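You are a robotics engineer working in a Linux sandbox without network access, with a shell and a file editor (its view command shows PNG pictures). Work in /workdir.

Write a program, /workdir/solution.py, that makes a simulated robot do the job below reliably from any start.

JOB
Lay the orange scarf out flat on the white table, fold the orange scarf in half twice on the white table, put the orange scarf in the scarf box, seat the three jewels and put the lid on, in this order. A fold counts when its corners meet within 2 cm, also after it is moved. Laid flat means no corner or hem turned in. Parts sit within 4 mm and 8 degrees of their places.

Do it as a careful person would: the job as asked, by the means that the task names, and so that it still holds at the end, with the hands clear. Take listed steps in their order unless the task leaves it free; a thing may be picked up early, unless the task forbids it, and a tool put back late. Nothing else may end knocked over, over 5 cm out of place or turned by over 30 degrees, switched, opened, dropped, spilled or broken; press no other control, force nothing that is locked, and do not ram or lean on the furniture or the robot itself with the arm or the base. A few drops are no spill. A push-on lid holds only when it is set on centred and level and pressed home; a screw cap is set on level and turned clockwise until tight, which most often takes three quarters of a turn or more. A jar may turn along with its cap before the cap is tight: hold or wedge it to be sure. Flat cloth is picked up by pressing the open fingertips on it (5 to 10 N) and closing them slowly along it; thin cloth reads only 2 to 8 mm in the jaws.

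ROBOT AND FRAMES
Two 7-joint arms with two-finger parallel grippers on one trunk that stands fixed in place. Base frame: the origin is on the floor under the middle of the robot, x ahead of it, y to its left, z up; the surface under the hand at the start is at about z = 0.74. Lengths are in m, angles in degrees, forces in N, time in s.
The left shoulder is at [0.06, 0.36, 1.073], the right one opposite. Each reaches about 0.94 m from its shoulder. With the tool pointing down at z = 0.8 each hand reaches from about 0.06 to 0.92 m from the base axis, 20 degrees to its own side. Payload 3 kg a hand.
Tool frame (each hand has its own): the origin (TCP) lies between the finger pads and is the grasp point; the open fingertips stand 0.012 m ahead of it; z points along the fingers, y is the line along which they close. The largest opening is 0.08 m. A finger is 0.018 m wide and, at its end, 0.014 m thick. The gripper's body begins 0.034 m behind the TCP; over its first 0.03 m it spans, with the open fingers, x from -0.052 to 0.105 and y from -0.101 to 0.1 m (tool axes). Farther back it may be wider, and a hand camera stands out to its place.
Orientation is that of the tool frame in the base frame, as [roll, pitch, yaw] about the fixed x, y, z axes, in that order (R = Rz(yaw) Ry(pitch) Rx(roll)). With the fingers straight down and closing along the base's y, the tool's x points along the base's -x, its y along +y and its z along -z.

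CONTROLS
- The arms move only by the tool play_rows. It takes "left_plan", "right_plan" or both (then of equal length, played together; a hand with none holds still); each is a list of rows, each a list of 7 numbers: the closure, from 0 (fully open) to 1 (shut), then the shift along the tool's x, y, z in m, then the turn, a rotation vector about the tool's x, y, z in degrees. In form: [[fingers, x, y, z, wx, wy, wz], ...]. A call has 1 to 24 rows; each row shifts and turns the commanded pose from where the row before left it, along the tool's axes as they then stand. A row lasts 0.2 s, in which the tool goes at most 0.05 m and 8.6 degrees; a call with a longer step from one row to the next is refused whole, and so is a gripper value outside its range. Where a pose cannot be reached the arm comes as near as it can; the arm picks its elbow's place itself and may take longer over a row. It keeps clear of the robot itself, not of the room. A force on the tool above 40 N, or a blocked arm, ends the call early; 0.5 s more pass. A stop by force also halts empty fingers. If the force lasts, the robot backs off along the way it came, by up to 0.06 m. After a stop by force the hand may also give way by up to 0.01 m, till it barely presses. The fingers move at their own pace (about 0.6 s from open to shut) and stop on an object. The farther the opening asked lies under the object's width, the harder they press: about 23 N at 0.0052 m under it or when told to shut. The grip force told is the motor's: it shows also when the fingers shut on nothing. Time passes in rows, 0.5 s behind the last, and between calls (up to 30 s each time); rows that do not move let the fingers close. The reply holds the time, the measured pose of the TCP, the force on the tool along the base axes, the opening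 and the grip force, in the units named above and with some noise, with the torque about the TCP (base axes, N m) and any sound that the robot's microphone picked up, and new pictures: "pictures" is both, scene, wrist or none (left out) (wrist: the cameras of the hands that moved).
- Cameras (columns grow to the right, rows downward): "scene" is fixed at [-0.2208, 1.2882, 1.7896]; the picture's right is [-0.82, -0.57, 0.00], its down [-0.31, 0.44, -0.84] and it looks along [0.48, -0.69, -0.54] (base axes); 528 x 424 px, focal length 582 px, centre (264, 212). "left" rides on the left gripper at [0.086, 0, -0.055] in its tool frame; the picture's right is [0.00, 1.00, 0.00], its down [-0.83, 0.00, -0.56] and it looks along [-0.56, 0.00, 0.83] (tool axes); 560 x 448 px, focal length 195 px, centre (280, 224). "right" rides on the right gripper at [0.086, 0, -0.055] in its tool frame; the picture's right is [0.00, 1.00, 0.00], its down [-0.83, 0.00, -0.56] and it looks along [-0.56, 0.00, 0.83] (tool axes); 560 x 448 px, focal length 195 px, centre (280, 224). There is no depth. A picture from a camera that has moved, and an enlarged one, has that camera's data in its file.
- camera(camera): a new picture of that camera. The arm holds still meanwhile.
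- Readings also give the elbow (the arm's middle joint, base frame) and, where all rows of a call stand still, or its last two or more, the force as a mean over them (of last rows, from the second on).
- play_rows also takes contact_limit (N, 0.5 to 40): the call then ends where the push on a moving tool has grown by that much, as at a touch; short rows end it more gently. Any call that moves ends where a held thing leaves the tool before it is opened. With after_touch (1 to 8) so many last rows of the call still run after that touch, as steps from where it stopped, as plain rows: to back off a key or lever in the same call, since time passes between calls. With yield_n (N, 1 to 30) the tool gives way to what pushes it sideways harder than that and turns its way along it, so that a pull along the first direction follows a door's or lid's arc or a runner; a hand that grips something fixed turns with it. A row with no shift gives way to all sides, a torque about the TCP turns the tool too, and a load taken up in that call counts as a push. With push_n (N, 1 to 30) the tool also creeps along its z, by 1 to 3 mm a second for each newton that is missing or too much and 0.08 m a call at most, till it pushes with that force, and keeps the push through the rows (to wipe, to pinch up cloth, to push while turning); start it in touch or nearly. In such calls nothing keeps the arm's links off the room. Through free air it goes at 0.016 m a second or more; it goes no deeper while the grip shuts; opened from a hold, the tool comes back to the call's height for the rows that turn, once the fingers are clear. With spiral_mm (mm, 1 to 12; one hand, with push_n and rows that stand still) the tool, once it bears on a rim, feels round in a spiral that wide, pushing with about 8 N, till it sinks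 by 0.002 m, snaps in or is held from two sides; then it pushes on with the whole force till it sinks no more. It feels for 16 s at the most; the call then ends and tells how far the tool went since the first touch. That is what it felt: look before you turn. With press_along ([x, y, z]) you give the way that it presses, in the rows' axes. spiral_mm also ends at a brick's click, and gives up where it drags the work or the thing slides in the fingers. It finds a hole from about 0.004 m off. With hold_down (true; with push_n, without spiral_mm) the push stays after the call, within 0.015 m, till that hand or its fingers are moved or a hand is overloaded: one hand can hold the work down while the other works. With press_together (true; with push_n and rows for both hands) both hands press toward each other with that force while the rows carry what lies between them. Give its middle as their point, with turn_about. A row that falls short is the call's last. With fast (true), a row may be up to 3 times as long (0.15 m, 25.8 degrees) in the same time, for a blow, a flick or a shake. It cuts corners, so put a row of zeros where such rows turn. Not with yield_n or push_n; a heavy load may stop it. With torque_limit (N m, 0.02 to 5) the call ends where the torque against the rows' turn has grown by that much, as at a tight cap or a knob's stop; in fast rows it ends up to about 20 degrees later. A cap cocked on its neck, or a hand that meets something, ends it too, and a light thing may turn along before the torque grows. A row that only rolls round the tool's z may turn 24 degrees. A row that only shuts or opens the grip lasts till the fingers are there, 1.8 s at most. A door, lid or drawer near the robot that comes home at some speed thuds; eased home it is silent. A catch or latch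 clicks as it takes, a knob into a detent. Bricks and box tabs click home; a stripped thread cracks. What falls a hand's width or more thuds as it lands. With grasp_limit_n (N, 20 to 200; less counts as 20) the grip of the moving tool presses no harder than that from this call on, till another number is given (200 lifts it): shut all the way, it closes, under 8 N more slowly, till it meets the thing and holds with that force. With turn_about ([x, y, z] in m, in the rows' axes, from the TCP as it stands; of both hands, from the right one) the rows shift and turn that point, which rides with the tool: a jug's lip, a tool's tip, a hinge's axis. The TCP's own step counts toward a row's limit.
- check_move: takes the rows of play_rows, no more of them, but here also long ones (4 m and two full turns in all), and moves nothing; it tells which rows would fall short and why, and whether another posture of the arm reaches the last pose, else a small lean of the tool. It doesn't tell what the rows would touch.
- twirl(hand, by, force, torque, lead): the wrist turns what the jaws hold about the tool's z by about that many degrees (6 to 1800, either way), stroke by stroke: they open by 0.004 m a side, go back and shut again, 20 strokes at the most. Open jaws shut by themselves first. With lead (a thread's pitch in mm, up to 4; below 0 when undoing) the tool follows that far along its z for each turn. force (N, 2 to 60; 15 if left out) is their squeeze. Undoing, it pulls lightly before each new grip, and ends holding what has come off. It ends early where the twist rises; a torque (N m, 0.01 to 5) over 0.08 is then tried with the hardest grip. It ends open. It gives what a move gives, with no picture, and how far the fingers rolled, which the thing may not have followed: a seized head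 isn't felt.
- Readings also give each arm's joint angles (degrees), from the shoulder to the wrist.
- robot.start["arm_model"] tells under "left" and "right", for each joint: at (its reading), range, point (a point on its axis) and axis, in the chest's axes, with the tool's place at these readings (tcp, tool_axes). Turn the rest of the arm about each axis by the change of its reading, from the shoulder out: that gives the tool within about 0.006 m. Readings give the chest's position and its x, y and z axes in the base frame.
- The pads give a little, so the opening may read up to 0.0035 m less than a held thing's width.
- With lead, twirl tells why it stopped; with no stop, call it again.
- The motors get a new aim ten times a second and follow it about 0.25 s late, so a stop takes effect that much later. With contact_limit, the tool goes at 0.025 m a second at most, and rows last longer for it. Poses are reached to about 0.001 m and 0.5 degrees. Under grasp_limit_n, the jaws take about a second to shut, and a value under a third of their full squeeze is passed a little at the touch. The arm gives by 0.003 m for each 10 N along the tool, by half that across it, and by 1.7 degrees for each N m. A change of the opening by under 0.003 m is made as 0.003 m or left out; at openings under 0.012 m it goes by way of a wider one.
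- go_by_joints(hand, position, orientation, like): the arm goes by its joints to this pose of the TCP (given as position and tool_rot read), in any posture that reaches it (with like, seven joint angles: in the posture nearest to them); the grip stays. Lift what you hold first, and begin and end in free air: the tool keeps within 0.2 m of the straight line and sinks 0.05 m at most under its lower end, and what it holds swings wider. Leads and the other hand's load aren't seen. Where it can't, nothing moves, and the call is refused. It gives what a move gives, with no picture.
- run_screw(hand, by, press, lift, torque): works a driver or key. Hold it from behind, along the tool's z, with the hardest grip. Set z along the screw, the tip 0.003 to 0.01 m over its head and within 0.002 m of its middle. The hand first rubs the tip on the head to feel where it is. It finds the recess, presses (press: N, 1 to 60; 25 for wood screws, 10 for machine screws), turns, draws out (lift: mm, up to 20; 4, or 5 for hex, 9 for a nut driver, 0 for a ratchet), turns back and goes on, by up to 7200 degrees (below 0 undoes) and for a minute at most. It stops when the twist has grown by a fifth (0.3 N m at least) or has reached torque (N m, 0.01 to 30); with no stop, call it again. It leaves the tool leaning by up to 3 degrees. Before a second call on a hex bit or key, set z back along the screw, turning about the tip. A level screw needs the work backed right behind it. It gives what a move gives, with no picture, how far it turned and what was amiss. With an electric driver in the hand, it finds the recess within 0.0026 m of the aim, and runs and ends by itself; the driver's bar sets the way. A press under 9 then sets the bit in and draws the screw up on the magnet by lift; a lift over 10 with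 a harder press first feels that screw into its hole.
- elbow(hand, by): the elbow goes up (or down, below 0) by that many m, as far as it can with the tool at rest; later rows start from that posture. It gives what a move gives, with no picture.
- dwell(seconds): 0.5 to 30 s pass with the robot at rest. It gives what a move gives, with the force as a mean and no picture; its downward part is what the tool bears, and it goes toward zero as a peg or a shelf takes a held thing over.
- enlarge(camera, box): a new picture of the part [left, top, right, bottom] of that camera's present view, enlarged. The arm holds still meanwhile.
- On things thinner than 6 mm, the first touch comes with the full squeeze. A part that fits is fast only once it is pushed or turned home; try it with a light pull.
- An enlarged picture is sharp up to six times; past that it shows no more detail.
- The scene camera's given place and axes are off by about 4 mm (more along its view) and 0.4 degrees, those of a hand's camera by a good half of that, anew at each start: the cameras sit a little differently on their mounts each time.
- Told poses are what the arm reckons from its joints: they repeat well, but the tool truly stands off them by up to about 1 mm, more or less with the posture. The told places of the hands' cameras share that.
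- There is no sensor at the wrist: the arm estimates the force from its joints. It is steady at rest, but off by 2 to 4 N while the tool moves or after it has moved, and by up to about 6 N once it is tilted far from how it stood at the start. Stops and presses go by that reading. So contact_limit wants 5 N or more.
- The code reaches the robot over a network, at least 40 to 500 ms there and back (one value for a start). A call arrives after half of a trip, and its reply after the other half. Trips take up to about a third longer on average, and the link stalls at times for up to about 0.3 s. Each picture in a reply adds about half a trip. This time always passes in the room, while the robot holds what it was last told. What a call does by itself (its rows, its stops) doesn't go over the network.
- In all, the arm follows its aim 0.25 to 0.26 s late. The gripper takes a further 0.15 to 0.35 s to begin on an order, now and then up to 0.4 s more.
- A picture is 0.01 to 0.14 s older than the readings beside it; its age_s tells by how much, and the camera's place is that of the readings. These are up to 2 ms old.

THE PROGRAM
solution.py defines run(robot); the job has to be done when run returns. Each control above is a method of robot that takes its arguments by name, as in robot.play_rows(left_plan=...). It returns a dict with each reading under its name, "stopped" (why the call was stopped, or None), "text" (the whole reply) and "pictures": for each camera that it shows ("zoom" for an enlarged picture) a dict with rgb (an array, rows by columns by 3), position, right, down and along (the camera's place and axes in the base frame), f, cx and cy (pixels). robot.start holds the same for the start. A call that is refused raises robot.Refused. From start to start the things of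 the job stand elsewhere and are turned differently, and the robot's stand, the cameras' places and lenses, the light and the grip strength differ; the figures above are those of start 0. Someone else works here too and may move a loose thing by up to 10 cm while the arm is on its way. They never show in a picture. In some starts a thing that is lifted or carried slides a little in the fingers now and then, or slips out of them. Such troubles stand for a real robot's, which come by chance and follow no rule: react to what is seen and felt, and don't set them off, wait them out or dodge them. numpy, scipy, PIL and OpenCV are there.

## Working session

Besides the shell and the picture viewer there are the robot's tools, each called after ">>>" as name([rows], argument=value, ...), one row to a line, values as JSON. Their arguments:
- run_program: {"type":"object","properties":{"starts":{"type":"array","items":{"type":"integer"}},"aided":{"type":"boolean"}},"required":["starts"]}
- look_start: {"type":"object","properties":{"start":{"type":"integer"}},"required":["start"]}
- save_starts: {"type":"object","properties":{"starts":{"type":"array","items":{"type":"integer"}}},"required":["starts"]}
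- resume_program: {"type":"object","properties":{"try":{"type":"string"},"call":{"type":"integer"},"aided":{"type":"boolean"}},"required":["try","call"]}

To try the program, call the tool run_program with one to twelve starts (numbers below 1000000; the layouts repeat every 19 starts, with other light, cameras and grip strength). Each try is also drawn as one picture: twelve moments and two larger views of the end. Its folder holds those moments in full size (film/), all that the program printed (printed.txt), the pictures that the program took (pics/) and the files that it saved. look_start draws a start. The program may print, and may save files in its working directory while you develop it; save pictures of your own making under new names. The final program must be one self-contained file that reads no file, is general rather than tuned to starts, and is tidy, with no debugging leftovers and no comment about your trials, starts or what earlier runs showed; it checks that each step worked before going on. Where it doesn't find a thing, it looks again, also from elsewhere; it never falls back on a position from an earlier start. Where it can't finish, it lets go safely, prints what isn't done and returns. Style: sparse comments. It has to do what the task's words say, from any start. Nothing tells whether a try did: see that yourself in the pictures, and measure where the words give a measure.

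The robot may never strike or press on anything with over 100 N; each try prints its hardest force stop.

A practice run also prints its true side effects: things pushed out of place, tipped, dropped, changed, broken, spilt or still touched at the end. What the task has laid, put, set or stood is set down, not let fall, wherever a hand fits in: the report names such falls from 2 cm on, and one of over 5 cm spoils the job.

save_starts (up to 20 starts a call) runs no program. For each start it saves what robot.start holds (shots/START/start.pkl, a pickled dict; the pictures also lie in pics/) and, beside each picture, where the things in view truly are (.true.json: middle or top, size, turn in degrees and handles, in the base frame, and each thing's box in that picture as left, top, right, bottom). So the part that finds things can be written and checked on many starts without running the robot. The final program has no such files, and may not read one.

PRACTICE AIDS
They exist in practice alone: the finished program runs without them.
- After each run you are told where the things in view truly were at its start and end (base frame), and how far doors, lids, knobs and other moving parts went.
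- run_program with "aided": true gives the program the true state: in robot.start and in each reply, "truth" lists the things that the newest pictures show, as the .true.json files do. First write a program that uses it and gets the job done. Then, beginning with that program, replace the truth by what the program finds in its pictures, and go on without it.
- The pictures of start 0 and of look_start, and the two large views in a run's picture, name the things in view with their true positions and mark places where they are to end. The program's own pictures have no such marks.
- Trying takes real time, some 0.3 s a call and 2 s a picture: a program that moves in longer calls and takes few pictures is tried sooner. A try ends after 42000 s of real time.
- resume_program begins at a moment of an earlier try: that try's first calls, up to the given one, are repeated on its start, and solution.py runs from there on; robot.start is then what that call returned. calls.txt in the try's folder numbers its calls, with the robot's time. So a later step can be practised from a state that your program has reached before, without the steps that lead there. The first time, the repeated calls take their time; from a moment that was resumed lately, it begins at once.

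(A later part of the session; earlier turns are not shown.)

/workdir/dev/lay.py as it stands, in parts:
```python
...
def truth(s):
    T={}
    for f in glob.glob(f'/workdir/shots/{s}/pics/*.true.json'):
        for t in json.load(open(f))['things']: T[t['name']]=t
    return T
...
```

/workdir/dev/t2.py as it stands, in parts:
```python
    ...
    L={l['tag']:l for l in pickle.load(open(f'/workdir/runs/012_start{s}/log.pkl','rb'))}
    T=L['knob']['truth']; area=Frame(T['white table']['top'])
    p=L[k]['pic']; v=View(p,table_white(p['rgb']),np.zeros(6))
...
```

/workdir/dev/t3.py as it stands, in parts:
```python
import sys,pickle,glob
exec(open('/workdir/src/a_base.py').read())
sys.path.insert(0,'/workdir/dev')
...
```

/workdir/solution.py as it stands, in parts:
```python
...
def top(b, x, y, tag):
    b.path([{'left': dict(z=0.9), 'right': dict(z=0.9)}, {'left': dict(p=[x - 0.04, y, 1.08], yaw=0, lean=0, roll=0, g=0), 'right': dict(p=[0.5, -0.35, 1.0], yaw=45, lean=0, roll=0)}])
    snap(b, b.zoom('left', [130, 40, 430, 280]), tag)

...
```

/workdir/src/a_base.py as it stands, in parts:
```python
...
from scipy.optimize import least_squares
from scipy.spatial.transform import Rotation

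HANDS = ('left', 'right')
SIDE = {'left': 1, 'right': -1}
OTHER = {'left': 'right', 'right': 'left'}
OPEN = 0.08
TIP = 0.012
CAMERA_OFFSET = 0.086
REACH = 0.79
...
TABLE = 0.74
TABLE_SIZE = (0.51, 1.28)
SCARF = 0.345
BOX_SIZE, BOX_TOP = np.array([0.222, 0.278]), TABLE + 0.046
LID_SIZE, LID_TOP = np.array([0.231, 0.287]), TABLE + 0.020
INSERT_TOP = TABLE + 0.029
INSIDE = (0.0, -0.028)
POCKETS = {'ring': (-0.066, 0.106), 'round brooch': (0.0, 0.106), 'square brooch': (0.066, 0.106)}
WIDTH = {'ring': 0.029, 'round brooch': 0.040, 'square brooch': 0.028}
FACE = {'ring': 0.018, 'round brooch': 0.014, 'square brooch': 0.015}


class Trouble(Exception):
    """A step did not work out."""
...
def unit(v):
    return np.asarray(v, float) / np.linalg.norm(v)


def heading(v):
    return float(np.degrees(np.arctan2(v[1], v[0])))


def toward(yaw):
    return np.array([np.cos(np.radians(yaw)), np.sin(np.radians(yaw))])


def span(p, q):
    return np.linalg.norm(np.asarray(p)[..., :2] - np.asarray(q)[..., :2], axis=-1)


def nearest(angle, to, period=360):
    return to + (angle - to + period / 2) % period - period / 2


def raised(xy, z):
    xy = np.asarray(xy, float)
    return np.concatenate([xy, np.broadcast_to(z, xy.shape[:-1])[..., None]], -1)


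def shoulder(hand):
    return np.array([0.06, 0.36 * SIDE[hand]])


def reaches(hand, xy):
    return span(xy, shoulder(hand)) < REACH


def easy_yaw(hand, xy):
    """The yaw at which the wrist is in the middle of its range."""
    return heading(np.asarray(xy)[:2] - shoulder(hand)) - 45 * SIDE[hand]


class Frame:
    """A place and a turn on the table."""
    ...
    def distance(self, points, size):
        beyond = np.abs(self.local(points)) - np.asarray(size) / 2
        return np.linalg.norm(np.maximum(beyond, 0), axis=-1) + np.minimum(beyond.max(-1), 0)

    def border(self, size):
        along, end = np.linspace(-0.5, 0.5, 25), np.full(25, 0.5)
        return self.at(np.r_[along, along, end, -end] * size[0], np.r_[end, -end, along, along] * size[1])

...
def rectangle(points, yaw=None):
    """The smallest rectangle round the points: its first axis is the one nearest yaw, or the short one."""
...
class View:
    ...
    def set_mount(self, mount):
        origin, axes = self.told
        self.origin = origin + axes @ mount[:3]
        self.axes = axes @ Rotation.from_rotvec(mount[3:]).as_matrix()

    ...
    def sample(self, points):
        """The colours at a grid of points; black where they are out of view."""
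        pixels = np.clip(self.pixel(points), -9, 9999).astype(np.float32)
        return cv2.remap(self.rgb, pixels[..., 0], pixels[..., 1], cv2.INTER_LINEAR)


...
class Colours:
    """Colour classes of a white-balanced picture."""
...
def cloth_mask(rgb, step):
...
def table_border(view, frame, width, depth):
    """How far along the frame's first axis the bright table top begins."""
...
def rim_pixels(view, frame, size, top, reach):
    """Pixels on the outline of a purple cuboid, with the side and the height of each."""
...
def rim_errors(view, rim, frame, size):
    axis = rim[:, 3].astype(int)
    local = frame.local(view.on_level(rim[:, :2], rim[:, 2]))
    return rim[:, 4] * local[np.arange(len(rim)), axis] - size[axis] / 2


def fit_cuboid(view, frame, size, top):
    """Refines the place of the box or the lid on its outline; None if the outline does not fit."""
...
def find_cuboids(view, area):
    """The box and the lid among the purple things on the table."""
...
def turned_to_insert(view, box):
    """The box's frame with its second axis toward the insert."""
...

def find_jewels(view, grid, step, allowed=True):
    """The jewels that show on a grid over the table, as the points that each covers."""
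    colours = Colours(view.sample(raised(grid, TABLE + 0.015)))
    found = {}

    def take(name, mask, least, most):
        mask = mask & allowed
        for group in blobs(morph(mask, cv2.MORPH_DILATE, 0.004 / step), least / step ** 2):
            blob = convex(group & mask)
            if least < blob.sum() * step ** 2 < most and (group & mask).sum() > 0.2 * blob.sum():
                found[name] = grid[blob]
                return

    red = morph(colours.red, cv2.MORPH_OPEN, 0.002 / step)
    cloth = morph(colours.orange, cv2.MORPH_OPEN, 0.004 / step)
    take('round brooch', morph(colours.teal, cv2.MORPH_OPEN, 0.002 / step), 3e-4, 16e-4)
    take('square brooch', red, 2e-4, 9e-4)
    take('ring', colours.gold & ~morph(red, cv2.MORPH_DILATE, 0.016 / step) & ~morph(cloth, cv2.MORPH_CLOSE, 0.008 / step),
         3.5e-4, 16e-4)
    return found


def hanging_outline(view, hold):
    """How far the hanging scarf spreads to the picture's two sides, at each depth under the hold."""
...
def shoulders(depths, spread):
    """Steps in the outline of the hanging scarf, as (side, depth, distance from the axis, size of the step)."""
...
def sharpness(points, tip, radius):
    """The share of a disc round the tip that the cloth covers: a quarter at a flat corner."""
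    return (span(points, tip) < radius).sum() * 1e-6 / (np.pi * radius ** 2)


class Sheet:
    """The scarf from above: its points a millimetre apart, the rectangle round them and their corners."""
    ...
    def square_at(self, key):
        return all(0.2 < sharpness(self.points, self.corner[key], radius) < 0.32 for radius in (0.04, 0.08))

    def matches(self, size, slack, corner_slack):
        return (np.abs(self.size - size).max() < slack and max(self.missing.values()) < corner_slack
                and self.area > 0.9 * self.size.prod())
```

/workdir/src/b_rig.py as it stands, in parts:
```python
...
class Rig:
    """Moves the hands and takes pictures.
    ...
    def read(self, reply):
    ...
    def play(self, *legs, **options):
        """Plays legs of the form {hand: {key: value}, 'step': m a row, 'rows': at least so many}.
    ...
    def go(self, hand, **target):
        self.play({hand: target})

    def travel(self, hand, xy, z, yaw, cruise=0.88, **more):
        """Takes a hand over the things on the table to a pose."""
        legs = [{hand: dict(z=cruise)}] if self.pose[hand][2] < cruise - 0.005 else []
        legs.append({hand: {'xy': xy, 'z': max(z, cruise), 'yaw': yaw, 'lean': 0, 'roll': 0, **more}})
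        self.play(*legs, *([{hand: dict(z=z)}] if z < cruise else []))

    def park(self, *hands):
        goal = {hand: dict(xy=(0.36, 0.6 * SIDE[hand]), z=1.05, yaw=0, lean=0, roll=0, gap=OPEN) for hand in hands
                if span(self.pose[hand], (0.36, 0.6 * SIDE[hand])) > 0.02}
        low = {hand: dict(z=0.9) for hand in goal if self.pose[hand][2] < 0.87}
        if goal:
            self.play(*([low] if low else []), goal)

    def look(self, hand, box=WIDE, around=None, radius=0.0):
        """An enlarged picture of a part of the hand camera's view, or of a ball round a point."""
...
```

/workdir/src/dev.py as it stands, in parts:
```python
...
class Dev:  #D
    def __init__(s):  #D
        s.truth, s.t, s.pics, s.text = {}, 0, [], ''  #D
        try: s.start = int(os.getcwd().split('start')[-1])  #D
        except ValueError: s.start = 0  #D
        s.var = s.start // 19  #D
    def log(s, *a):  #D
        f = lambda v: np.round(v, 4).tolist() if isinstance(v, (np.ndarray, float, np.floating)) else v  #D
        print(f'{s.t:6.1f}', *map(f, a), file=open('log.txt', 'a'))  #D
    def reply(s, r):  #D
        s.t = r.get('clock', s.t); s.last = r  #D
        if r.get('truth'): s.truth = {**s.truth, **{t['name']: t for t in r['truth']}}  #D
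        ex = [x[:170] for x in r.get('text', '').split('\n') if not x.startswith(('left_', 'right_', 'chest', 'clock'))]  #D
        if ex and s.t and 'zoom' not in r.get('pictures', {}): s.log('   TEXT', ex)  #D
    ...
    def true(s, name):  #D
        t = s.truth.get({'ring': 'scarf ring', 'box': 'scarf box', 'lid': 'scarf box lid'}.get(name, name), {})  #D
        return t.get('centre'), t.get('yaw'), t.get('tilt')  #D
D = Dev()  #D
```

View /workdir/pics/a.png

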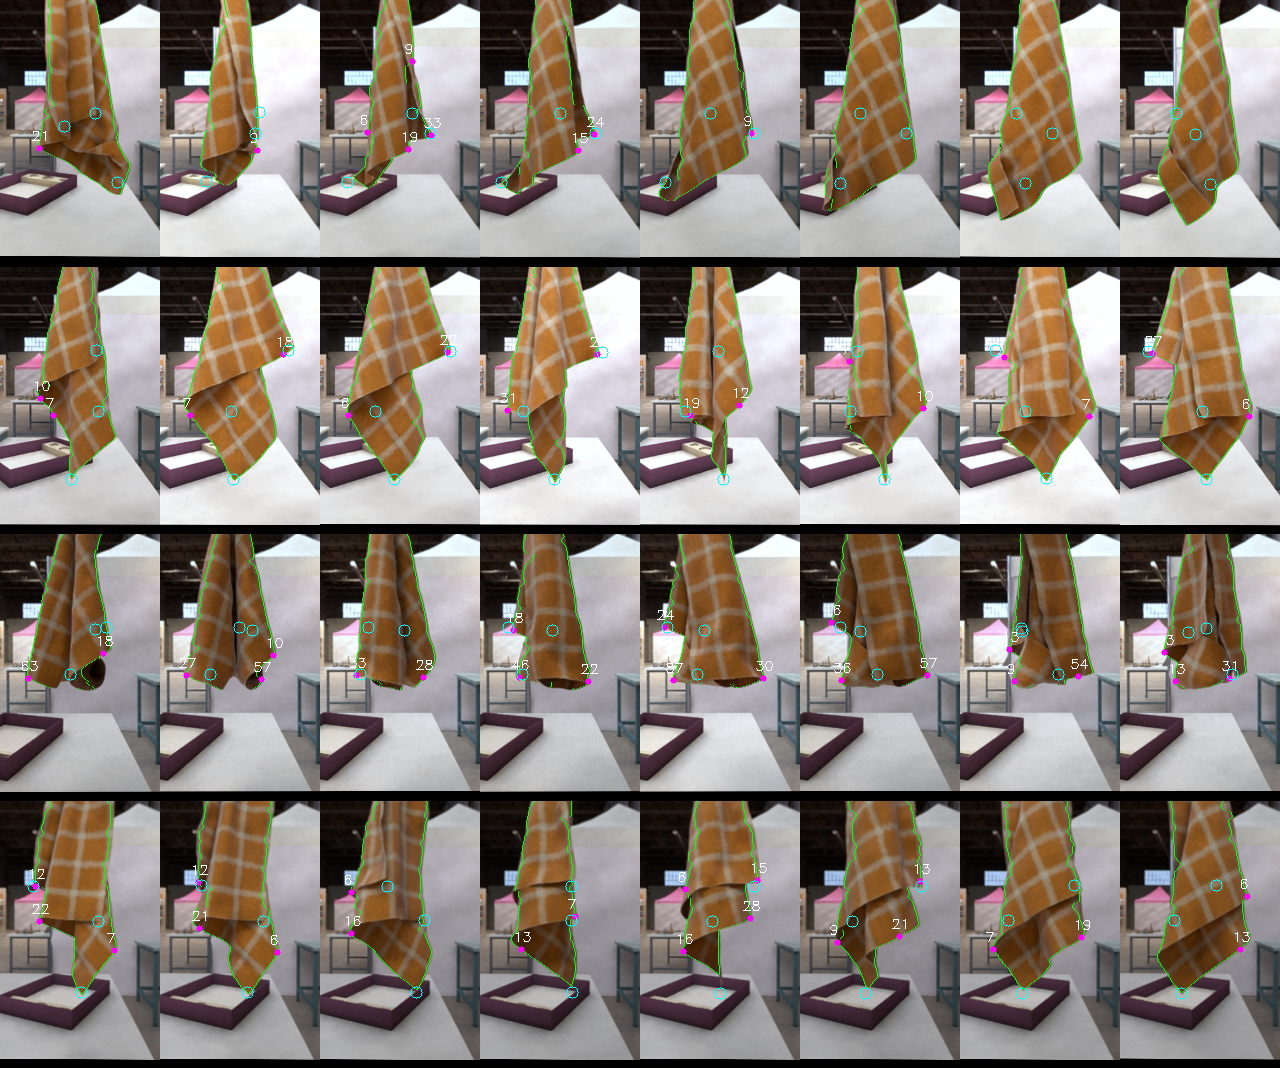

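```bash
cd /workdir; python3 - <<'E'
s=open('src/a_base.py').read()
s=s.replace("def find_jewels(view, grid, step, allowed=True):","def find_jewels(view, grid, step, floor=TABLE, allowed=True):")
s=s.replace("colours = Colours(view.sample(raised(grid, TABLE + 0.015)))","colours = Colours(view.sample(raised(grid, floor + 0.016)))")
s=s.replace("FACE = {'ring': 0.018, 'round brooch': 0.014, 'square brooch': 0.015}\n","DEPTH = {'ring': 0.011, 'round brooch': 0.007, 'square brooch': 0.007}\n")
s=s.replace("(-0.066, 0.106)","(-0.0667, 0.106)").replace("(0.066, 0.106)","(0.0667, 0.106)")
open('src/a_base.py','w').write(s)
E
cat > src/c_table.py <<'E'


# ---------------------------------------------------------------- the table and the rigid things

class Bench:
    """Keeps track of what is on the table, and moves the jewels and the lid."""

    def __init__(self, rig):
        self.rig = rig
        self.table = self.edge = self.box = self.lid = self.work = None
        self.work_size = np.array([0.44, 0.43])
        self.jewels, self.seated = {}, []
        self.cloth = np.zeros((0, 2))
        self.held = {}

    def survey(self, hands=HANDS):
        """Looks over the table with the free hands, again from other places if the box or the lid is not seen."""
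        rig = self.rig
        for x, y, z in ((0.54, 0.4, 1.18), (0.5, 0.33, 1.25), (0.58, 0.47, 1.2)):
            rig.play({hand: dict(z=max(rig.pose[hand][2], 0.9)) for hand in hands},
                     {hand: dict(xy=(x, y * SIDE[hand]), z=z, yaw=0, lean=0, roll=0, gap=OPEN) for hand in hands})
            views = [rig.look(hand) for hand in hands]
            if self.table is None:
                self.edge = 0.42 + table_border(views[0], Frame((0.42, y)), 0.25, 0.2)
                end = -0.6 + table_border(views[1], Frame((self.edge + 0.25, -0.6), 90), 0.25, 0.36)
                self.table = Frame((self.edge + TABLE_SIZE[0] / 2, end + 0.008 + TABLE_SIZE[1] / 2))
            rig.play({hands[0]: dict(y=0.0), **{hand: dict(xy=(0.36, -0.6), z=1.05) for hand in hands[1:]}})
            views.insert(0, rig.look(hands[0]))
            found = {}
            for view in views:
                found.update({name: (frame, view) for name, frame in find_cuboids(view, self.table).items()})
            if 'box' in found and self.box:
                self.box = Frame(found['box'][0].xy, nearest(found['box'][0].yaw, self.box.yaw, 180))
            elif 'box' in found:
                self.box = turned_to_insert(*found['box'][::-1])
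            if 'lid' in found:
                self.lid = found['lid'][0]
            if all(name in found or hand not in hands for name, hand in (('box', 'left'), ('lid', 'right'))):
                break
        else:
            raise Trouble('the box or the lid was not found')
        self.note_small_things(views)
        D.log('survey', self.edge, self.table.xy, D.truth.get('white table', {}).get('top'), 'box', self.box.xy, self.box.yaw, D.true('box'), 'lid', self.lid.xy, self.lid.yaw, D.true('lid'), {n: p.round(3).tolist() for n, p in self.jewels.items()})  #D

    def note_small_things(self, views):
        step = 0.0015
        grid = self.table.grid(TABLE_SIZE, step)
        allowed = (self.box.distance(grid, BOX_SIZE) > 0.005) & (self.lid.distance(grid, LID_SIZE) > 0.012)
        sightings, cloth = [], np.zeros(grid.shape[:2], bool)
        for view in views:
            for name, points in find_jewels(view, grid, step, allowed=allowed).items():
                sightings.append((-abs(points[:, 1].mean() - view.origin[1]), name, points.mean(0)))
            cloth |= cloth_mask(view.sample(raised(grid, TABLE + 0.005)), step)
        self.jewels = {name: xy for name, xy in self.jewels.items() if min(abs(xy[1] - view.origin[1]) for view in views) > 0.3}
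        self.jewels.update({name: xy for _, name, xy in sorted(sightings, key=lambda s: s[0]) if name not in self.seated})
        self.cloth = grid[::4, ::4][cloth[::4, ::4]]

    def room(self, points, but=None):
        """The distance from points on the table to the nearest thing."""
        gaps = [self.box.distance(points, BOX_SIZE)]
        gaps += [span(points, xy) - WIDTH[name] * 0.6 for name, xy in self.jewels.items() if name != but]
        if but != 'lid':
            gaps.append(self.lid.distance(points, LID_SIZE))
        if len(self.cloth) and but != 'scarf':
            gaps.append(cKDTree(self.cloth).query(points)[0])
        return np.min(gaps, 0)

    def finger_room(self, xy, yaw, gap, but):
        tips = Frame(xy, yaw).at(np.array([-0.01, 0.01])[:, None], np.array([-0.016, 0, 0, 0.016]) + gap / 2 * np.array([-1, -1, 1, 1]))
        return self.room(tips, but).min()

    def choose_work_area(self):
        """The strip of the table on which the scarf is handled: beside the box, as central as may be."""
        outline = self.box.border(BOX_SIZE)
        limit = outline[outline[:, 0] < self.edge + self.work_size[0], 1].min(initial=1) - self.work_size[1] / 2
        lid_limit = self.lid.border(LID_SIZE)[:, 1].max() + self.work_size[1] / 2
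        self.work = Frame((self.edge + self.work_size[0] / 2, min(limit - 0.002, np.clip(lid_limit + 0.002, 0.0, 0.07))))
        D.log('work', self.work.xy)  #D

    def in_the_way(self):
        names = [name for name, xy in self.jewels.items() if self.work.distance(xy, self.work_size) < 0.025]
        return ['lid'] * bool(self.work.distance(self.lid.border(LID_SIZE), self.work_size).min() < -0.008) + names

    def free_spot(self, name, wish, hands, keep_out=False):
        """The free place nearest the wished one, within the reach of these hands."""
        spots = self.table.grid(TABLE_SIZE, 0.015).reshape(-1, 2)
        spots = spots[np.all([reaches(hand, spots) for hand in hands], 0)]
        if name == 'lid':
            shapes = [(yaw, Frame((0, 0), yaw).grid(LID_SIZE + 0.02, 0.025).reshape(-1, 2)) for yaw in (self.lid.yaw, 0, 90)]
        else:
            shapes = [(0, 0.055 * np.array([toward(yaw) for yaw in range(0, 360, 30)]))]
        options = []
        for yaw, shape in shapes:
            points = spots[:, None] + shape
            fits = (self.table.distance(points, TABLE_SIZE) < -0.003) & (self.room(points, name) > 0.018)
            if keep_out:
                fits &= self.work.distance(points, self.work_size) > 0.005
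            options += [Frame(xy, yaw) for xy in spots[fits.all(1)]]
        if not options:
            raise Trouble(f'there is no free place for the {name}')
        return min(options, key=lambda frame: span(frame.xy, wish))

    def grip_yaw(self, hand, name, xy, turn=None):
        """The yaw that leaves the fingers the most room round a jewel, and that room."""
        easy = easy_yaw(hand, xy) + 30 * SIDE[hand]
        yaws = easy + np.arange(-90, 90, 15) if turn is None else nearest(turn, easy, 90) + np.array([-90, 0, 90])
        rooms = [self.finger_room(xy, yaw, WIDTH[name] + 0.016, name) for yaw in yaws]
        return max(zip(yaws, rooms), key=lambda option: min(option[1], 0.015) - 2e-5 * abs(option[0] - easy))

    def close_look(self, hand, name, xy, yaw, floor=TABLE):
        """A jewel's middle and turn, seen from straight above; None if it is not there."""
        post = xy + CAMERA_OFFSET * toward(yaw)
        self.rig.travel(hand, post if reaches(hand, post) else xy, floor + 0.125, yaw, gap=WIDTH[name] + 0.016)
        view = self.rig.look(hand, around=raised(xy, floor), radius=0.045)
        points = find_jewels(view, Frame(xy).grid((0.09, 0.09), 0.0004), 0.0004, floor).get(name)
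        D.log('close', name, None if points is None else points.mean(0), None if points is None else rectangle(points, 0)[0].yaw, D.true(name))  #D
        return None if points is None else Frame(points.mean(0), rectangle(points, 0)[0].yaw)

    def take_jewel(self, hand, name):
        rig = self.rig
        rig.park(OTHER[hand]) if OTHER[hand] not in self.held else None
        for _ in range(3):
            xy = self.jewels[name]
            jewel = self.close_look(hand, name, xy, self.grip_yaw(hand, name, xy)[0])
            if jewel is None:
                raise Trouble(f'the {name} is not where it was')
            self.jewels[name] = jewel.xy
            if span(jewel.xy, xy) < 0.015:
                break
        yaw = self.grip_yaw(hand, name, jewel.xy, jewel.yaw if name == 'square brooch' else None)[0]
        height = TIP + DEPTH[name] + 0.001
        rig.play({hand: dict(xy=jewel.xy, yaw=yaw, z=TABLE + 0.075)})
        view = rig.look(hand, around=raised(jewel.xy, TABLE + 0.01), radius=0.035)
        points = find_jewels(view, jewel.grid((0.08, 0.08), 0.0005), 0.0005).get(name)
        if points is None or span(points.mean(0), jewel.xy) > 0.008:
            raise Trouble(f'the {name} has moved')
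        rig.play({hand: dict(xy=jewel.xy, z=TABLE + height + 0.012), 'step': 0.025}, {hand: dict(z=TABLE + height), 'step': 0.006})
        self.grip(hand, name, WIDTH[name], height)
        del self.jewels[name]

    def grip(self, hand, name, width, height):
        rig = self.rig
        rig.play({hand: dict(gap=0)}, {'rows': 1})
        D.log('grip', name, rig.width[hand], rig.pose[hand], D.true(name))  #D
        if not -0.006 < rig.width[hand] - width < 0.003:
            rig.play({hand: dict(gap=width + 0.02)}, {hand: dict(z=0.88)})
            raise Trouble(f'the {name} was missed')
        self.held[hand] = (name, width, height)
        rig.play({hand: dict(z=TABLE + height + 0.012), 'step': 0.006}, {hand: dict(z=TABLE + height + 0.065), 'step': 0.03})

    def lower(self, hand, z, margin=0.012):
        """Lowers what a hand holds till it touches, to z at the lowest."""
        self.rig.play({hand: dict(z=z + margin), 'step': 0.025}, {'rows': 1})
        self.rig.play({hand: dict(z=z), 'step': 0.002}, contact_limit=6)

    def release(self, hand):
        _, width, _ = self.held.pop(hand)
        self.rig.play({hand: dict(gap=width + 0.008)}, {'rows': 2}, {hand: dict(z=self.rig.pose[hand][2] + 0.03), 'step': 0.015},
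                      {hand: dict(z=0.88)})

    def set_down(self, hand, spot):
        name, _, height = self.held[hand]
        yaw = self.rig.pose[hand][3]
        if name == 'lid':
            yaw = nearest(spot.yaw + self.lid_in_hand, easy_yaw(hand, spot.xy), 180)
        else:
            yaw = nearest(yaw, easy_yaw(hand, spot.xy), 90)
        self.rig.travel(hand, spot.xy, TABLE + height + 0.065, yaw, cruise=TABLE + height + 0.065)
        self.lower(hand, TABLE + height - 0.002)
        self.release(hand)
        if name == 'lid':
            self.lid = spot
        else:
            self.jewels[name] = spot.xy
        D.log('set down', name, spot.xy)  #D

    def measure(self, hand, frame, size, top, yaw, z=1.0):
        """The place of the box or the lid, seen from above it."""
        self.rig.travel(hand, frame.xy, z, yaw)
        view = self.rig.look(hand)
        frame = fit_cuboid(view, frame, size, top)
        if frame is None:
            raise Trouble('the box or the lid is not where it was')
        return frame, view

    def take_lid(self, hand):
        rig = self.rig
        rig.park(OTHER[hand]) if OTHER[hand] not in self.held else None
        yaw = nearest(self.lid.yaw, easy_yaw(hand, self.lid.xy), 180)
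        self.lid, _ = self.measure(hand, self.lid, LID_SIZE, LID_TOP, yaw)
        yaw = nearest(self.lid.yaw, yaw, 180)
        D.log('lid', self.lid.xy, self.lid.yaw, D.true('lid'))  #D
        height = LID_TOP - TABLE + TIP + 0.005
        rig.play({hand: dict(xy=self.lid.xy, yaw=yaw, z=TABLE + height + 0.04, gap=0.045)})
        rig.play({hand: dict(xy=self.lid.xy, yaw=yaw, z=TABLE + height), 'step': 0.013})
        self.lid_in_hand = 0.0
        self.grip(hand, 'lid', 0.02, height)
        rig.look(hand, (0, 0, 560, 448)); D.log('lid up', rig.pose[hand], D.true('lid'))  #D

    def move(self, hand, name, spot):
        if name == 'lid':
            self.take_lid(hand)
        else:
            self.take_jewel(hand, name)
        self.set_down(hand, spot)

    def clear_with_left(self):
        """Takes the jewels that lie free in the work area to beside the box."""
        for name in self.in_the_way():
            if name != 'lid' and reaches('left', self.jewels[name]) and self.grip_yaw('left', name, self.jewels[name])[1] > 0.008:
                self.move('left', name, self.free_spot(name, (self.edge, self.box.xy[1] + 0.1), ['left'], True))

    def clear_with_right(self):
        """Takes the lid and the other jewels out of the work area while the scarf is held aside."""
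        if len(self.jewels) < len(WIDTH) or self.in_the_way():
            self.survey(['right'])
            self.cloth = self.cloth[:0]
            for name in self.in_the_way():
                wish = self.lid.xy if name == 'lid' else (self.edge, self.work.xy[1] - 0.3)
                self.move('right', name, self.free_spot(name, wish, ['right'], True))

    def calibrate(self):
        """Finds how the left camera sits on its mount, from views of the box's outline."""
        self.rig.park('right')
        middle = nearest(self.box.yaw, easy_yaw('left', self.box.xy), 90)
        views = []
        for turn, z in ((90, 1.0), (0, 1.12), (-90, 1.0), (0, 1.0)):
            self.box, view = self.measure('left', self.box, BOX_SIZE, BOX_TOP, middle + turn, z)
            views.append((view, rim_pixels(view, self.box, BOX_SIZE, BOX_TOP, 0.008)))
        doubt = np.array([0.003] * 3 + [0.006] * 3 + [0.0005] * 2)

        def errors(v):
            parts = [v[:8] / doubt * 0.0005]
            for view, rim in views:
                view.set_mount(v[:6])
                parts.append(rim_errors(view, rim, Frame(v[8:10], v[10]), BOX_SIZE + v[6:8]))
            return np.concatenate(parts)

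        fit = least_squares(errors, [0] * 8 + [*self.box.xy, self.box.yaw], loss='soft_l1', f_scale=0.0005,
                            x_scale=[*doubt, 0.003, 0.003, 0.5])
        D.log('calib', fit.x * 1000, np.std(fit.fun) * 1000, D.true('box'))  #D
        if np.median(np.abs(fit.fun)) > 0.0008:
            raise Trouble('the box moved while it was measured')
        self.rig.mount['left'] = fit.x[:6]
        self.box = Frame(fit.x[8:10], fit.x[10])

    def bring_to_left(self, name):
        xy = self.lid.xy if name == 'lid' else self.jewels[name]
        if span(xy, shoulder('left')) > REACH - 0.05:
            self.move('right', name, self.free_spot(name, (self.edge + 0.15, 0.0), HANDS))

    def seat(self, name):
        rig = self.rig
        self.bring_to_left(name)
        self.take_jewel('left', name)
        height = self.held['left'][2]
        yaw = nearest(self.box.yaw + 90, easy_yaw('left', self.box.xy), 180)
        self.box, _ = self.measure('left', self.box, BOX_SIZE, BOX_TOP, yaw, 0.98)
        pocket, yaw = self.box.at(*POCKETS[name]), nearest(self.box.yaw + 90, yaw, 180)
        rig.play({'left': dict(xy=pocket, yaw=yaw, z=BOX_TOP + height + 0.02)})
        rig.look('left', around=raised(pocket, INSERT_TOP + 0.02), radius=0.05)  #D
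        rig.play({'left': dict(xy=pocket, yaw=yaw, z=INSERT_TOP + height + 0.006), 'step': 0.015}, {'rows': 1})
        rig.play({'left': dict(xy=pocket, z=INSERT_TOP + height - DEPTH[name] - 0.004), 'step': 0.002}, contact_limit=6)
        sunk = INSERT_TOP + height - rig.pose['left'][2]
        rig.look('left', around=raised(pocket, INSERT_TOP), radius=0.04); D.log('seat', name, pocket, rig.pose['left'], sunk, D.true(name), D.true('box'))  #D
        if sunk < 0.004:
            rig.play({'left': {}, 'rows': 3}, push_n=8, spiral_mm=3)
            sunk = INSERT_TOP + height - rig.pose['left'][2]
            rig.look('left', around=raised(pocket, INSERT_TOP), radius=0.04); D.log('spiral', name, rig.pose['left'], sunk, D.true(name), D.true('box'))  #D
        self.release('left')
        jewel = self.close_look('left', name, pocket, yaw, INSERT_TOP - DEPTH[name])
        self.seated.append(name)

    def close_box(self):
        rig = self.rig
        self.bring_to_left('lid')
        rig.park('right')
        yaw = nearest(self.box.yaw, easy_yaw('left', self.box.xy), 180)
        self.box, _ = self.measure('left', self.box, BOX_SIZE, BOX_TOP, yaw)
        self.take_lid('left')
        height = self.held['left'][2]
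        yaw = nearest(self.box.yaw, yaw, 180)
        rig.travel('left', self.box.xy, BOX_TOP + height + 0.02, yaw, cruise=BOX_TOP + height + 0.02)
        rig.look('left', (0, 0, 560, 448)); D.log('over', rig.pose['left'], D.true('lid'), D.true('box'))  #D
        rig.play({'left': dict(xy=self.box.xy, yaw=yaw, z=BOX_TOP + height + 0.005), 'step': 0.008}, {'rows': 1})
        rig.play({'left': dict(xy=self.box.xy, yaw=yaw, z=BOX_TOP + height - 0.022), 'step': 0.002}, contact_limit=6)
        rig.look('left', (0, 0, 560, 448)); D.log('touch', rig.pose['left'], BOX_TOP + height - rig.pose['left'][2], D.true('lid'), D.true('box'))  #D
        for push in (12, 28):  #D
            rig.play({'left': {}, 'rows': 10}, push_n=push)  #D
            rig.look('left', (0, 0, 560, 448)); D.log('pushed', rig.pose['left'], BOX_TOP + height - rig.pose['left'][2], D.true('lid'), D.true('box'))  #D
        self.release('left')
        rig.go('left', z=1.0); rig.look('left'); D.log('end', D.true('lid'), D.true('box'))  #D
E
cat > src/d_scarf.py <<'E'


# ---------------------------------------------------------------- the scarf

class Scarf:
    """Spreads, folds and packs the scarf."""

    HIGH = 1.38
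    INSET = 0.016
    NEAR_LEFT, NEAR_RIGHT, FAR_RIGHT = (-1, 1), (-1, -1), (1, -1)

    def __init__(self, rig, bench):
        self.rig, self.bench = rig, bench

    @property
    def post(self):
        return np.array([self.bench.edge + 0.17, self.bench.work.xy[1]])

    def holds(self, hand):
        return 0.0006 < self.rig.width[hand] < 0.02 and self.rig.gap[hand] < 0.001

    def watch(self, y=None):
        """The scarf on the table, seen from above."""
        rig, edge = self.rig, self.bench.edge
        y = self.post[1] if y is None else y
        rig.park('right')
        for _ in range(2):
            rig.travel('left', (edge + 0.12, max(y, -0.2)), 1.13, 0, gap=OPEN)
            grid = Frame((edge + 0.255, y)).grid((0.5, 0.8), 0.001)
            points = grid[cloth_mask(rig.look('left').sample(raised(grid, TABLE + 0.002)), 0.001)]
            if len(points) < 3000:
                raise Trouble('the scarf is not where it was')
            y, before = points[:, 1].mean(), y
            if abs(y - before) < 0.1:
                break
        sheet = Sheet(points)
        D.cloth('watch', sheet.size, sheet.area, sheet.frame.yaw, np.array(list(sheet.missing.values())), [int(sheet.square_at(k)) for k in sheet.corner])  #D
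        return sheet

    def pinch(self, spots, gap, force, layers=1):
        """Presses open fingers on the cloth, closes them along it and lifts it a little."""
        rig = self.rig
        rig.play({hand: dict(spot, z=0.82, gap=gap) for hand, spot in spots.items()},
                 {**{hand: dict(z=TABLE + TIP + 0.016) for hand in spots}, 'step': 0.03},
                 {**{hand: dict(z=TABLE + TIP + 0.001 * layers) for hand in spots}, 'step': 0.007})
        shut = {hand: dict(gap=0) for hand in spots}
        if rig.play({**{hand: {} for hand in spots}, 'rows': 3}, {**shut, 'rows': 8}, push_n=force):
            rig.play(shut, {'rows': 2}, grasp_limit_n=200)
        rig.play({**{hand: dict(z=TABLE + TIP + 0.025) for hand in spots}, 'step': 0.012}, {'rows': 1}, grasp_limit_n=200)
        rig.look(next(iter(spots)), (140, 150, 420, 374)); D.cloth('pinched', {h: rig.width[h] for h in spots})  #D
        return all(self.holds(hand) for hand in spots)

    def drop(self, *hands, gap=0.056):
        self.rig.play({hand: dict(gap=gap) for hand in hands}, {'rows': 3}, grasp_limit_n=200)
        self.rig.play({hand: dict(z=max(0.86, self.rig.pose[hand][2])) for hand in hands})

    def both(self, width, x, z, step=0.045, **more):
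        """A leg for the two hands side by side, x ahead of the table's edge."""
        return {'step': step, **{hand: dict(xy=(self.bench.edge + x, self.post[1] + SIDE[hand] * width / 2), z=z, **more)
                                 for hand in HANDS}}

    def pick_up(self, sheet, attempt):
        """Lifts the scarf with the left hand by the sharpest tip of its outline."""
        tips = cv2.convexHull(sheet.points.astype(np.float32))[:, 0]
        options = []
        for tip in sorted(tips, key=lambda tip: sharpness(sheet.points, tip, 0.06)):
            inward = unit(sheet.points[span(sheet.points, tip) < 0.05].mean(0) - tip)
            xy = tip + 0.02 * inward
            yaw = nearest(heading(inward), easy_yaw('left', xy), 180)
            if (reaches('left', xy) and self.bench.finger_room(xy, yaw, 0.06, 'scarf') > 0.003
                    and all(span(xy, other['xy']) > 0.04 for other in options)):
                options.append(dict(xy=xy, yaw=yaw))
        if not options:
            raise Trouble('no part of the scarf can be pinched')
        spot = options[attempt % len(options)]
        D.log('tip', spot['xy'], spot['yaw'])  #D
        if not self.pinch({'left': spot}, 0.06, 7, 3):
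            self.drop('left')
            raise Trouble('the scarf was not pinched')
        self.rig.play({'left': dict(z=0.95), 'step': 0.03}, {'left': dict(xy=self.post, z=1.3)})

    def viewpoint(self, holder, turn=0):
        yaw = (90 - turn) * SIDE[holder]
        return dict(xy=self.post - 0.255 * toward(yaw), z=self.HIGH - 0.26, yaw=yaw, lean=75, roll=0, gap=OPEN)

    def side_view(self, holder):
        view = self.rig.look(OTHER[holder])
        return view, *hanging_outline(view, self.rig.pose[holder][:3])

    def snatch(self, hand, point):
        """Takes a point of the hanging scarf from the side."""
        yaw = -90 * SIDE[hand]
        self.rig.play({hand: dict(xy=point[:2] - 0.1 * toward(yaw), z=point[2], yaw=yaw, lean=85)},
                      {hand: dict(xy=point[:2]), 'step': 0.025})
        self.rig.play({hand: dict(gap=0), 'rows': 4}, {'rows': 3}, grasp_limit_n=200)
        self.rig.look(hand, (140, 150, 420, 374)); D.cloth('snatch', hand, point, self.rig.width[hand])  #D
        if not self.holds(hand):
            self.rig.play({hand: dict(gap=OPEN)}, {hand: dict(xy=point[:2] - 0.15 * toward(yaw))})
        return self.holds(hand)

    def take_lowest(self, holder, view, low):
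        """Has the free hand take the lowest point, which is a corner; tells whether it did."""
        taker = OTHER[holder]
        self.rig.play({taker: self.viewpoint(holder, 35)})
        second, _, _, again = self.side_view(holder)
        rays = np.array([unit(low - view.origin), unit(again - second.origin)])
        lengths = np.linalg.lstsq(rays.T * (1, -1), second.origin - view.origin, rcond=None)[0]
        tip = (view.origin + lengths[0] * rays[0] + second.origin + lengths[1] * rays[1]) / 2
        if span(tip, self.post) > 0.1:
            tip = low
        if not self.snatch(taker, tip + (0, 0.004 * SIDE[holder], 0.014)):
            return False
        self.rig.play({hand: dict(xy=self.post + (0, 0.11 * SIDE[hand]), z=1.3, yaw=-90 * SIDE[hand], lean=0) for hand in HANDS})
        return True

    def take_side_corner(self, holder):
        """Turns the hanging scarf before the other hand, which then takes the highest step of its outline."""
        rig = self.rig
        middle = easy_yaw(holder, self.post)
        steps = []
        for turn in np.arange(-75, 76, 30) * np.sign(middle - rig.pose[holder][3]):
            rig.play({holder: dict(yaw=middle + turn)}, {'rows': 2})
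            _, depths, spread, _ = self.side_view(holder)
            steps += [(turn + 90 * side, depth, radius, size) for side, depth, radius, size in shoulders(depths, spread)]
        D.cloth('steps', *[np.round([s[0], s[1] * 1000, s[2] * 1000, s[3] * 1000]).astype(int).tolist() for s in steps])  #D
        steps = [step for step in steps if step[3] > 0.009]
        if not steps:
            return 0
        turn, depth, radius, size = max(steps, key=lambda step: min(step[3], 0.022) - 0.35 * step[1])
        rig.play({holder: dict(yaw=middle + np.clip(turn, -145, 145))}, {'rows': 3})
        rig.look(OTHER[holder]); D.cloth('facing', turn, depth, radius, size)  #D
        reach = radius + TIP - np.clip(size, 0.014, 0.02)
        return depth * self.snatch(OTHER[holder], raised(self.post - (0, SIDE[holder] * reach), self.HIGH - depth + 0.012))

    def stretch(self, width):
        """Draws the hands apart till the scarf is taut, and tells how far apart they are then."""
        rig = self.rig
        rig.play(self.both(width, 0.17, 1.18, lean=0), {'rows': 2})
        rig.play(self.both(0.39, 0.17, 1.18, 0.005), contact_limit=6)
        width = span(rig.pose['left'], rig.pose['right'])
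        rig.play(self.both(width - 0.012, 0.17, 1.18))
        rig.look('left', (0, 0, 560, 448)); D.cloth('taut', width, dict(rig.width))  #D
        return width

    def take_two_corners(self):
        """Passes the hanging scarf from hand to hand till they hold the two ends of a hem."""
        rig = self.rig
        holder, passes = 'left', 0
        for _ in range(9):
            taker = OTHER[holder]
            rig.play({holder: dict(xy=self.post, z=self.HIGH), taker: self.viewpoint(holder)}, {'rows': 6})
            if not self.holds(holder):
                raise Trouble('the scarf slipped from the fingers')
            view, _, _, low = self.side_view(holder)
            D.cloth('hang', holder, self.HIGH - low[2])  #D
            if passes == 0 or (self.HIGH - low[2] < 0.43 and passes % 3):
                if not self.take_lowest(holder, view, low):
                    continue
            else:
                depth = self.take_side_corner(holder)
                if not depth:
                    passes = 0 if passes >= 3 else 3
                    continue
                width = self.stretch(np.clip(depth - 0.02, 0.24, 0.29))
                if 0.3 < width < 0.38 and all(map(self.holds, HANDS)):
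                    return width - 0.008
                rig.play(self.both(0.24, 0.17, 1.3))
            if self.holds(taker):
                holder, passes = taker, passes + 1
            rig.play({OTHER[holder]: dict(gap=OPEN)}, {'rows': 3}, grasp_limit_n=200)
        raise Trouble('two corners of the scarf were not found')

    def spread_over_edge(self, width):
        """Lets the scarf hang before the table and draws it over the edge onto the top."""
        self.rig.play(self.both(width, -0.03, 1.15), self.both(width, -0.03, 0.95), self.both(width, 0.17, 0.79, 0.025),
                      self.both(width, 0.355, 0.775, 0.025), self.both(width, 0.375, 0.757, 0.01))
        self.rig.play({hand: dict(gap=0.032) for hand in HANDS}, {'rows': 3}, self.both(width, 0.385, 0.8, 0.015),
                      self.both(width, 0.385, 0.88))

    def take_near_corners(self, sheet):
        left, right = sheet.corner[self.NEAR_LEFT], sheet.corner[self.NEAR_RIGHT]
        yaw = heading(left - right) - 90
        spots = {hand: dict(xy=Frame(corner, yaw).at(self.INSET, -self.INSET * SIDE[hand]), yaw=yaw - 90 * SIDE[hand], lean=0)
                 for hand, corner in zip(HANDS, (left, right))}
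        self.rig.play({hand: dict(spot, z=0.9) for hand, spot in spots.items()})
        if not self.pinch(spots, 0.044, 7):
            self.drop(*HANDS)
            raise Trouble('a corner of the scarf was not pinched')
        self.rig.play({hand: dict(z=0.95) for hand in HANDS})
        return span(left, right) - 2 * self.INSET

    def spread_from_afar(self, width):
        """Lets the scarf hang from its near hem and lays it down again toward the robot."""
        far = 0.82 - self.bench.edge
        self.rig.play(self.both(width, 0.2, 1.14), self.both(width, far, 1.11), {'rows': 3}, self.both(width, far - 0.08, 1.05, 0.025),
                      self.both(width, 0.13, 0.82, 0.03), self.both(width, 0.055, 0.775, 0.02))
        self.drop(*HANDS)

    def lay_flat(self):
        """Works on the scarf till it lies flat in the work area."""
        bench = self.bench
        sheet = self.watch(bench.cloth[:, 1].mean() if len(bench.cloth) else None)
        for attempt in range(6):
            if sheet.matches(SCARF, 0.011, 0.013):
                return sheet
            hem = span(sheet.corner[self.NEAR_LEFT], sheet.corner[self.NEAR_RIGHT])
            if abs(hem - SCARF) < 0.018 and sheet.square_at(self.NEAR_LEFT) and sheet.square_at(self.NEAR_RIGHT):
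                self.spread_from_afar(self.take_near_corners(sheet))
            else:
                self.pick_up(sheet, 0)
                bench.held['left'] = ('scarf', 0, 0)
                if len(bench.jewels) < len(WIDTH) or bench.in_the_way():
                    self.rig.go('left', xy=(bench.edge + 0.17, 0.45), z=1.36)
                    bench.clear_with_right()
                    self.rig.park('right')
                del bench.held['left']
                if D.mode == 'B':  #D
                    self.rig.go('left', xy=(bench.edge - 0.08, 0.2), z=1.3); self.rig.go('left', z=0.85); self.drop('left'); return None  #D
                self.spread_over_edge(self.take_two_corners())
            sheet = self.watch()
        raise Trouble('the scarf did not come to lie flat')

    def seen_corner(self, hand, guess, direction):
        """The scarf's outermost point in a direction, near a guess, as one hand's camera sees it."""
        view = self.rig.look(hand, around=raised(guess, TABLE), radius=0.07)
        grid = Frame(guess).grid((0.14, 0.14), 0.001)
        points = grid[cloth_mask(view.sample(raised(grid, TABLE + 0.002)), 0.001)]
        if len(points) < 500:
            raise Trouble('a corner of the scarf was not seen')
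        return points[np.argmax(points @ direction)]

    def double_over(self, width, lean):
        """Draws the lower half of the hanging scarf onto the table and lays the upper half back over it."""
        rig, edge = self.rig, self.bench.edge
        start = self.both(width, -0.03, 1.1, lean=lean, roll=0)
        for hand in HANDS:
            start[hand]['yaw'] = -90 * SIDE[hand]
        rig.play(start, self.both(width, -0.03, 1.0), self.both(width, 0.15, 0.85, 0.03), self.both(width, 0.355, 0.8, 0.03),
                 self.both(width, 0.315, 0.845, 0.025), self.both(width, 0.235, 0.865, 0.025))
        hem = {hand: self.seen_corner(hand, (edge + 0.06, rig.pose[hand][1]), (-1, SIDE[hand])) for hand in HANDS}
        D.cloth('hem', hem['left'], hem['right'], dict(rig.width))  #D
        target = Frame((hem['left'] + hem['right']) / 2, heading(hem['left'] - hem['right']) - 90)
        rig.play(*[{'step': step, **{hand: dict(xy=target.at(ahead, SIDE[hand] * width / 2), z=z) for hand in HANDS}}
                   for ahead, z, step in ((0.11, 0.84, 0.025), (0.06, 0.81, 0.02), (0.022, 0.775, 0.015))])
        self.drop(*HANDS)

    def first_fold(self, sheet):
        self.double_over(self.take_near_corners(sheet), 0)
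        sheet = self.watch()
        if not sheet.matches((SCARF / 2, SCARF), 0.013, 0.02):
            raise Trouble('the first fold is not true')
        return sheet

    def second_fold(self, sheet):
        rig = self.rig
        width = sheet.size[0] - 2 * self.INSET - 0.002
        force, roll = ((12, 2), (10, 3), (14, 0), (14, 2))[D.start % 4]
        for attempt in range(3):
            yaw = sheet.frame.yaw
            near = dict(xy=Frame(sheet.corner[self.NEAR_RIGHT], yaw).at(self.INSET, 0.015), yaw=yaw, roll=roll)
            rig.play({'left': dict(near, z=0.9)})
            D.log('two-layer', force, roll)  #D
            if self.pinch({'left': near}, 0.046, force, 2) and rig.width['left'] > 0.0022:
                break
            rig.go('left', z=TABLE + TIP + 0.012)
            self.drop('left')
            sheet = self.watch()
            force, roll = ((14, 3), (16, 1.5))[attempt % 2]
        else:
            raise Trouble('the two layers were not pinched')
        guess = sheet.corner[self.FAR_RIGHT]
        rig.play({'left': dict(z=0.79, lean=42, roll=0),
                  'right': dict(xy=guess + (0.04, -0.03), z=0.9, yaw=180 + yaw, lean=10)})
        corner = self.seen_corner('right', guess, (1, -1))
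        D.cloth('crease', corner)  #D
        far = dict(xy=Frame(corner, yaw).at(-self.INSET, 0.016))
        rig.play({'right': dict(xy=far['xy'] + (0.02, 0), z=0.83)})
        if not self.pinch({'right': far}, 0.046, 10, 2):
            raise Trouble('the crease was not pinched')
        middle = np.array([self.bench.edge + 0.13, self.post[1]])
        legs = [{hand: dict(z=0.86, lean=lean) for hand, lean in zip(HANDS, (32, 16))}]
        for turn in np.linspace(0, 90, 7):
            legs.append({hand: dict(xy=middle - SIDE[hand] * width / 2 * toward(-turn), z=1.12, lean=22,
                                    yaw=90 - 90 * SIDE[hand] - turn) for hand in HANDS})
        rig.play(*legs)
        self.double_over(width, 20)
        sheet = self.watch()
        if not sheet.matches(SCARF / 2, 0.02, 0.03):
            raise Trouble('the second fold is not true')
        return sheet

    def pack(self, sheet):
        rig, box = self.rig, self.bench.box
        inside = Frame(box.at(*INSIDE), box.yaw)
        out = sheet.frame.yaw + 135
        yaw = out - 90 - 180 * (out - 90 > 0)
        force, roll = ((14, 3), (14, 5), (18, 2))[D.start % 3]
        spot = dict(xy=sheet.corner[self.NEAR_LEFT] - 0.022 * toward(out), yaw=yaw, roll=roll)
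        D.log('four-layer', force, roll, yaw)  #D
        rig.play({'left': dict(spot, z=0.9)})
        self.pinch({'left': spot}, 0.056, force, 4)
        if D.start % 2:
            way = min((box.yaw + 45, box.yaw + 135), key=lambda a: abs(nearest(a, out) - out))
        else:
            way = min(box.yaw + np.array([45, 135, 225, 315]), key=lambda a: abs(nearest(a, 80) - 80))
        yaw = nearest(yaw + way - out, easy_yaw('left', inside.xy))
        at = lambda ahead, z, step=0.02, **more: {'left': dict(xy=inside.xy + ahead * toward(way), z=z, **more), 'step': step}
        if D.start % 2:
            rig.play({'left': dict(z=1.06, roll=0), 'step': 0.03}, at(-0.135, 1.06, 0.04, yaw=yaw), {'rows': 5}, at(-0.135, 0.985))
        else:
            rig.play({'left': dict(z=0.8, roll=0), 'step': 0.02}, at(-0.26, 0.81, yaw=yaw), at(-0.14, 0.83), at(-0.04, 0.83))
        rig.look('left', (0, 0, 560, 448)); D.cloth('over', way)  #D
        rig.play(at(0.06, 0.8), at(0.095, 0.772, 0.012))
        rig.look('left', (0, 0, 560, 448)); D.cloth('in')  #D
        self.drop('left', gap=0.03)
        self.bench.measure('left', box, BOX_SIZE, BOX_TOP, nearest(box.yaw, 0, 90))
        D.cloth('packed')  #D


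def run(robot):
    D.mode = 'B' if D.var == 5 else 'A'  #D
    rig = Rig(robot)
    bench = Bench(rig)
    scarf = Scarf(rig, bench)
    try:
        bench.survey()
        bench.choose_work_area()
        bench.clear_with_left()
        sheet = scarf.lay_flat()
        if sheet:
            scarf.pack(scarf.second_fold(scarf.first_fold(sheet)))
            return
        bench.survey()
        bench.calibrate()
        for name in WIDTH:
            bench.seat(name)
        bench.close_box()
    except Trouble as trouble:
        import traceback; D.log('TROUBLE', trouble, [f.name for f in traceback.extract_tb(sys.exc_info()[2])], {h: p.round(3).tolist() for h, p in rig.pose.items()})  #D
E
sed -i 's/^from scipy.spatial.transform import Rotation/from scipy.spatial import cKDTree\nfrom scipy.spatial.transform import Rotation/' src/a_base.py
sed -i "s/        s.t = r.get('clock', s.t); s.last = r  #D/        s.t = r.get('clock', s.t); s.last = r  #D\n        if s.t > s.cap: s.cap = 1e9; raise Trouble('dev time cap')  #D/; s/s.truth, s.t, s.pics, s.text = {}, 0, \[\], ''/s.truth, s.t, s.pics, s.cap = {}, 0, [], 420/" src/dev.py
cat > build.sh <<'E'
#!/bin/bash
cd /workdir
cat src/a_base.py src/dev.py src/b_rig.py src/c_table.py src/d_scarf.py $(ls src/e_*.py 2>/dev/null) > /tmp/full.py
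if [ "$1" = final ]; then cat src/a_base.py src/b_rig.py src/c_table.py src/d_scarf.py $(ls src/e_*.py 2>/dev/null) | grep -v '#D$' > solution.py; else cp /tmp/full.py solution.py; fi
python3 -m py_compile solution.py && wc -l solution.py
E
chmod +x build.sh; ./build.sh; python3 -m pyflakes solution.py 2>&1 | head
```

```text
1140 solution.py
python3.13: No module named pyflakes
```

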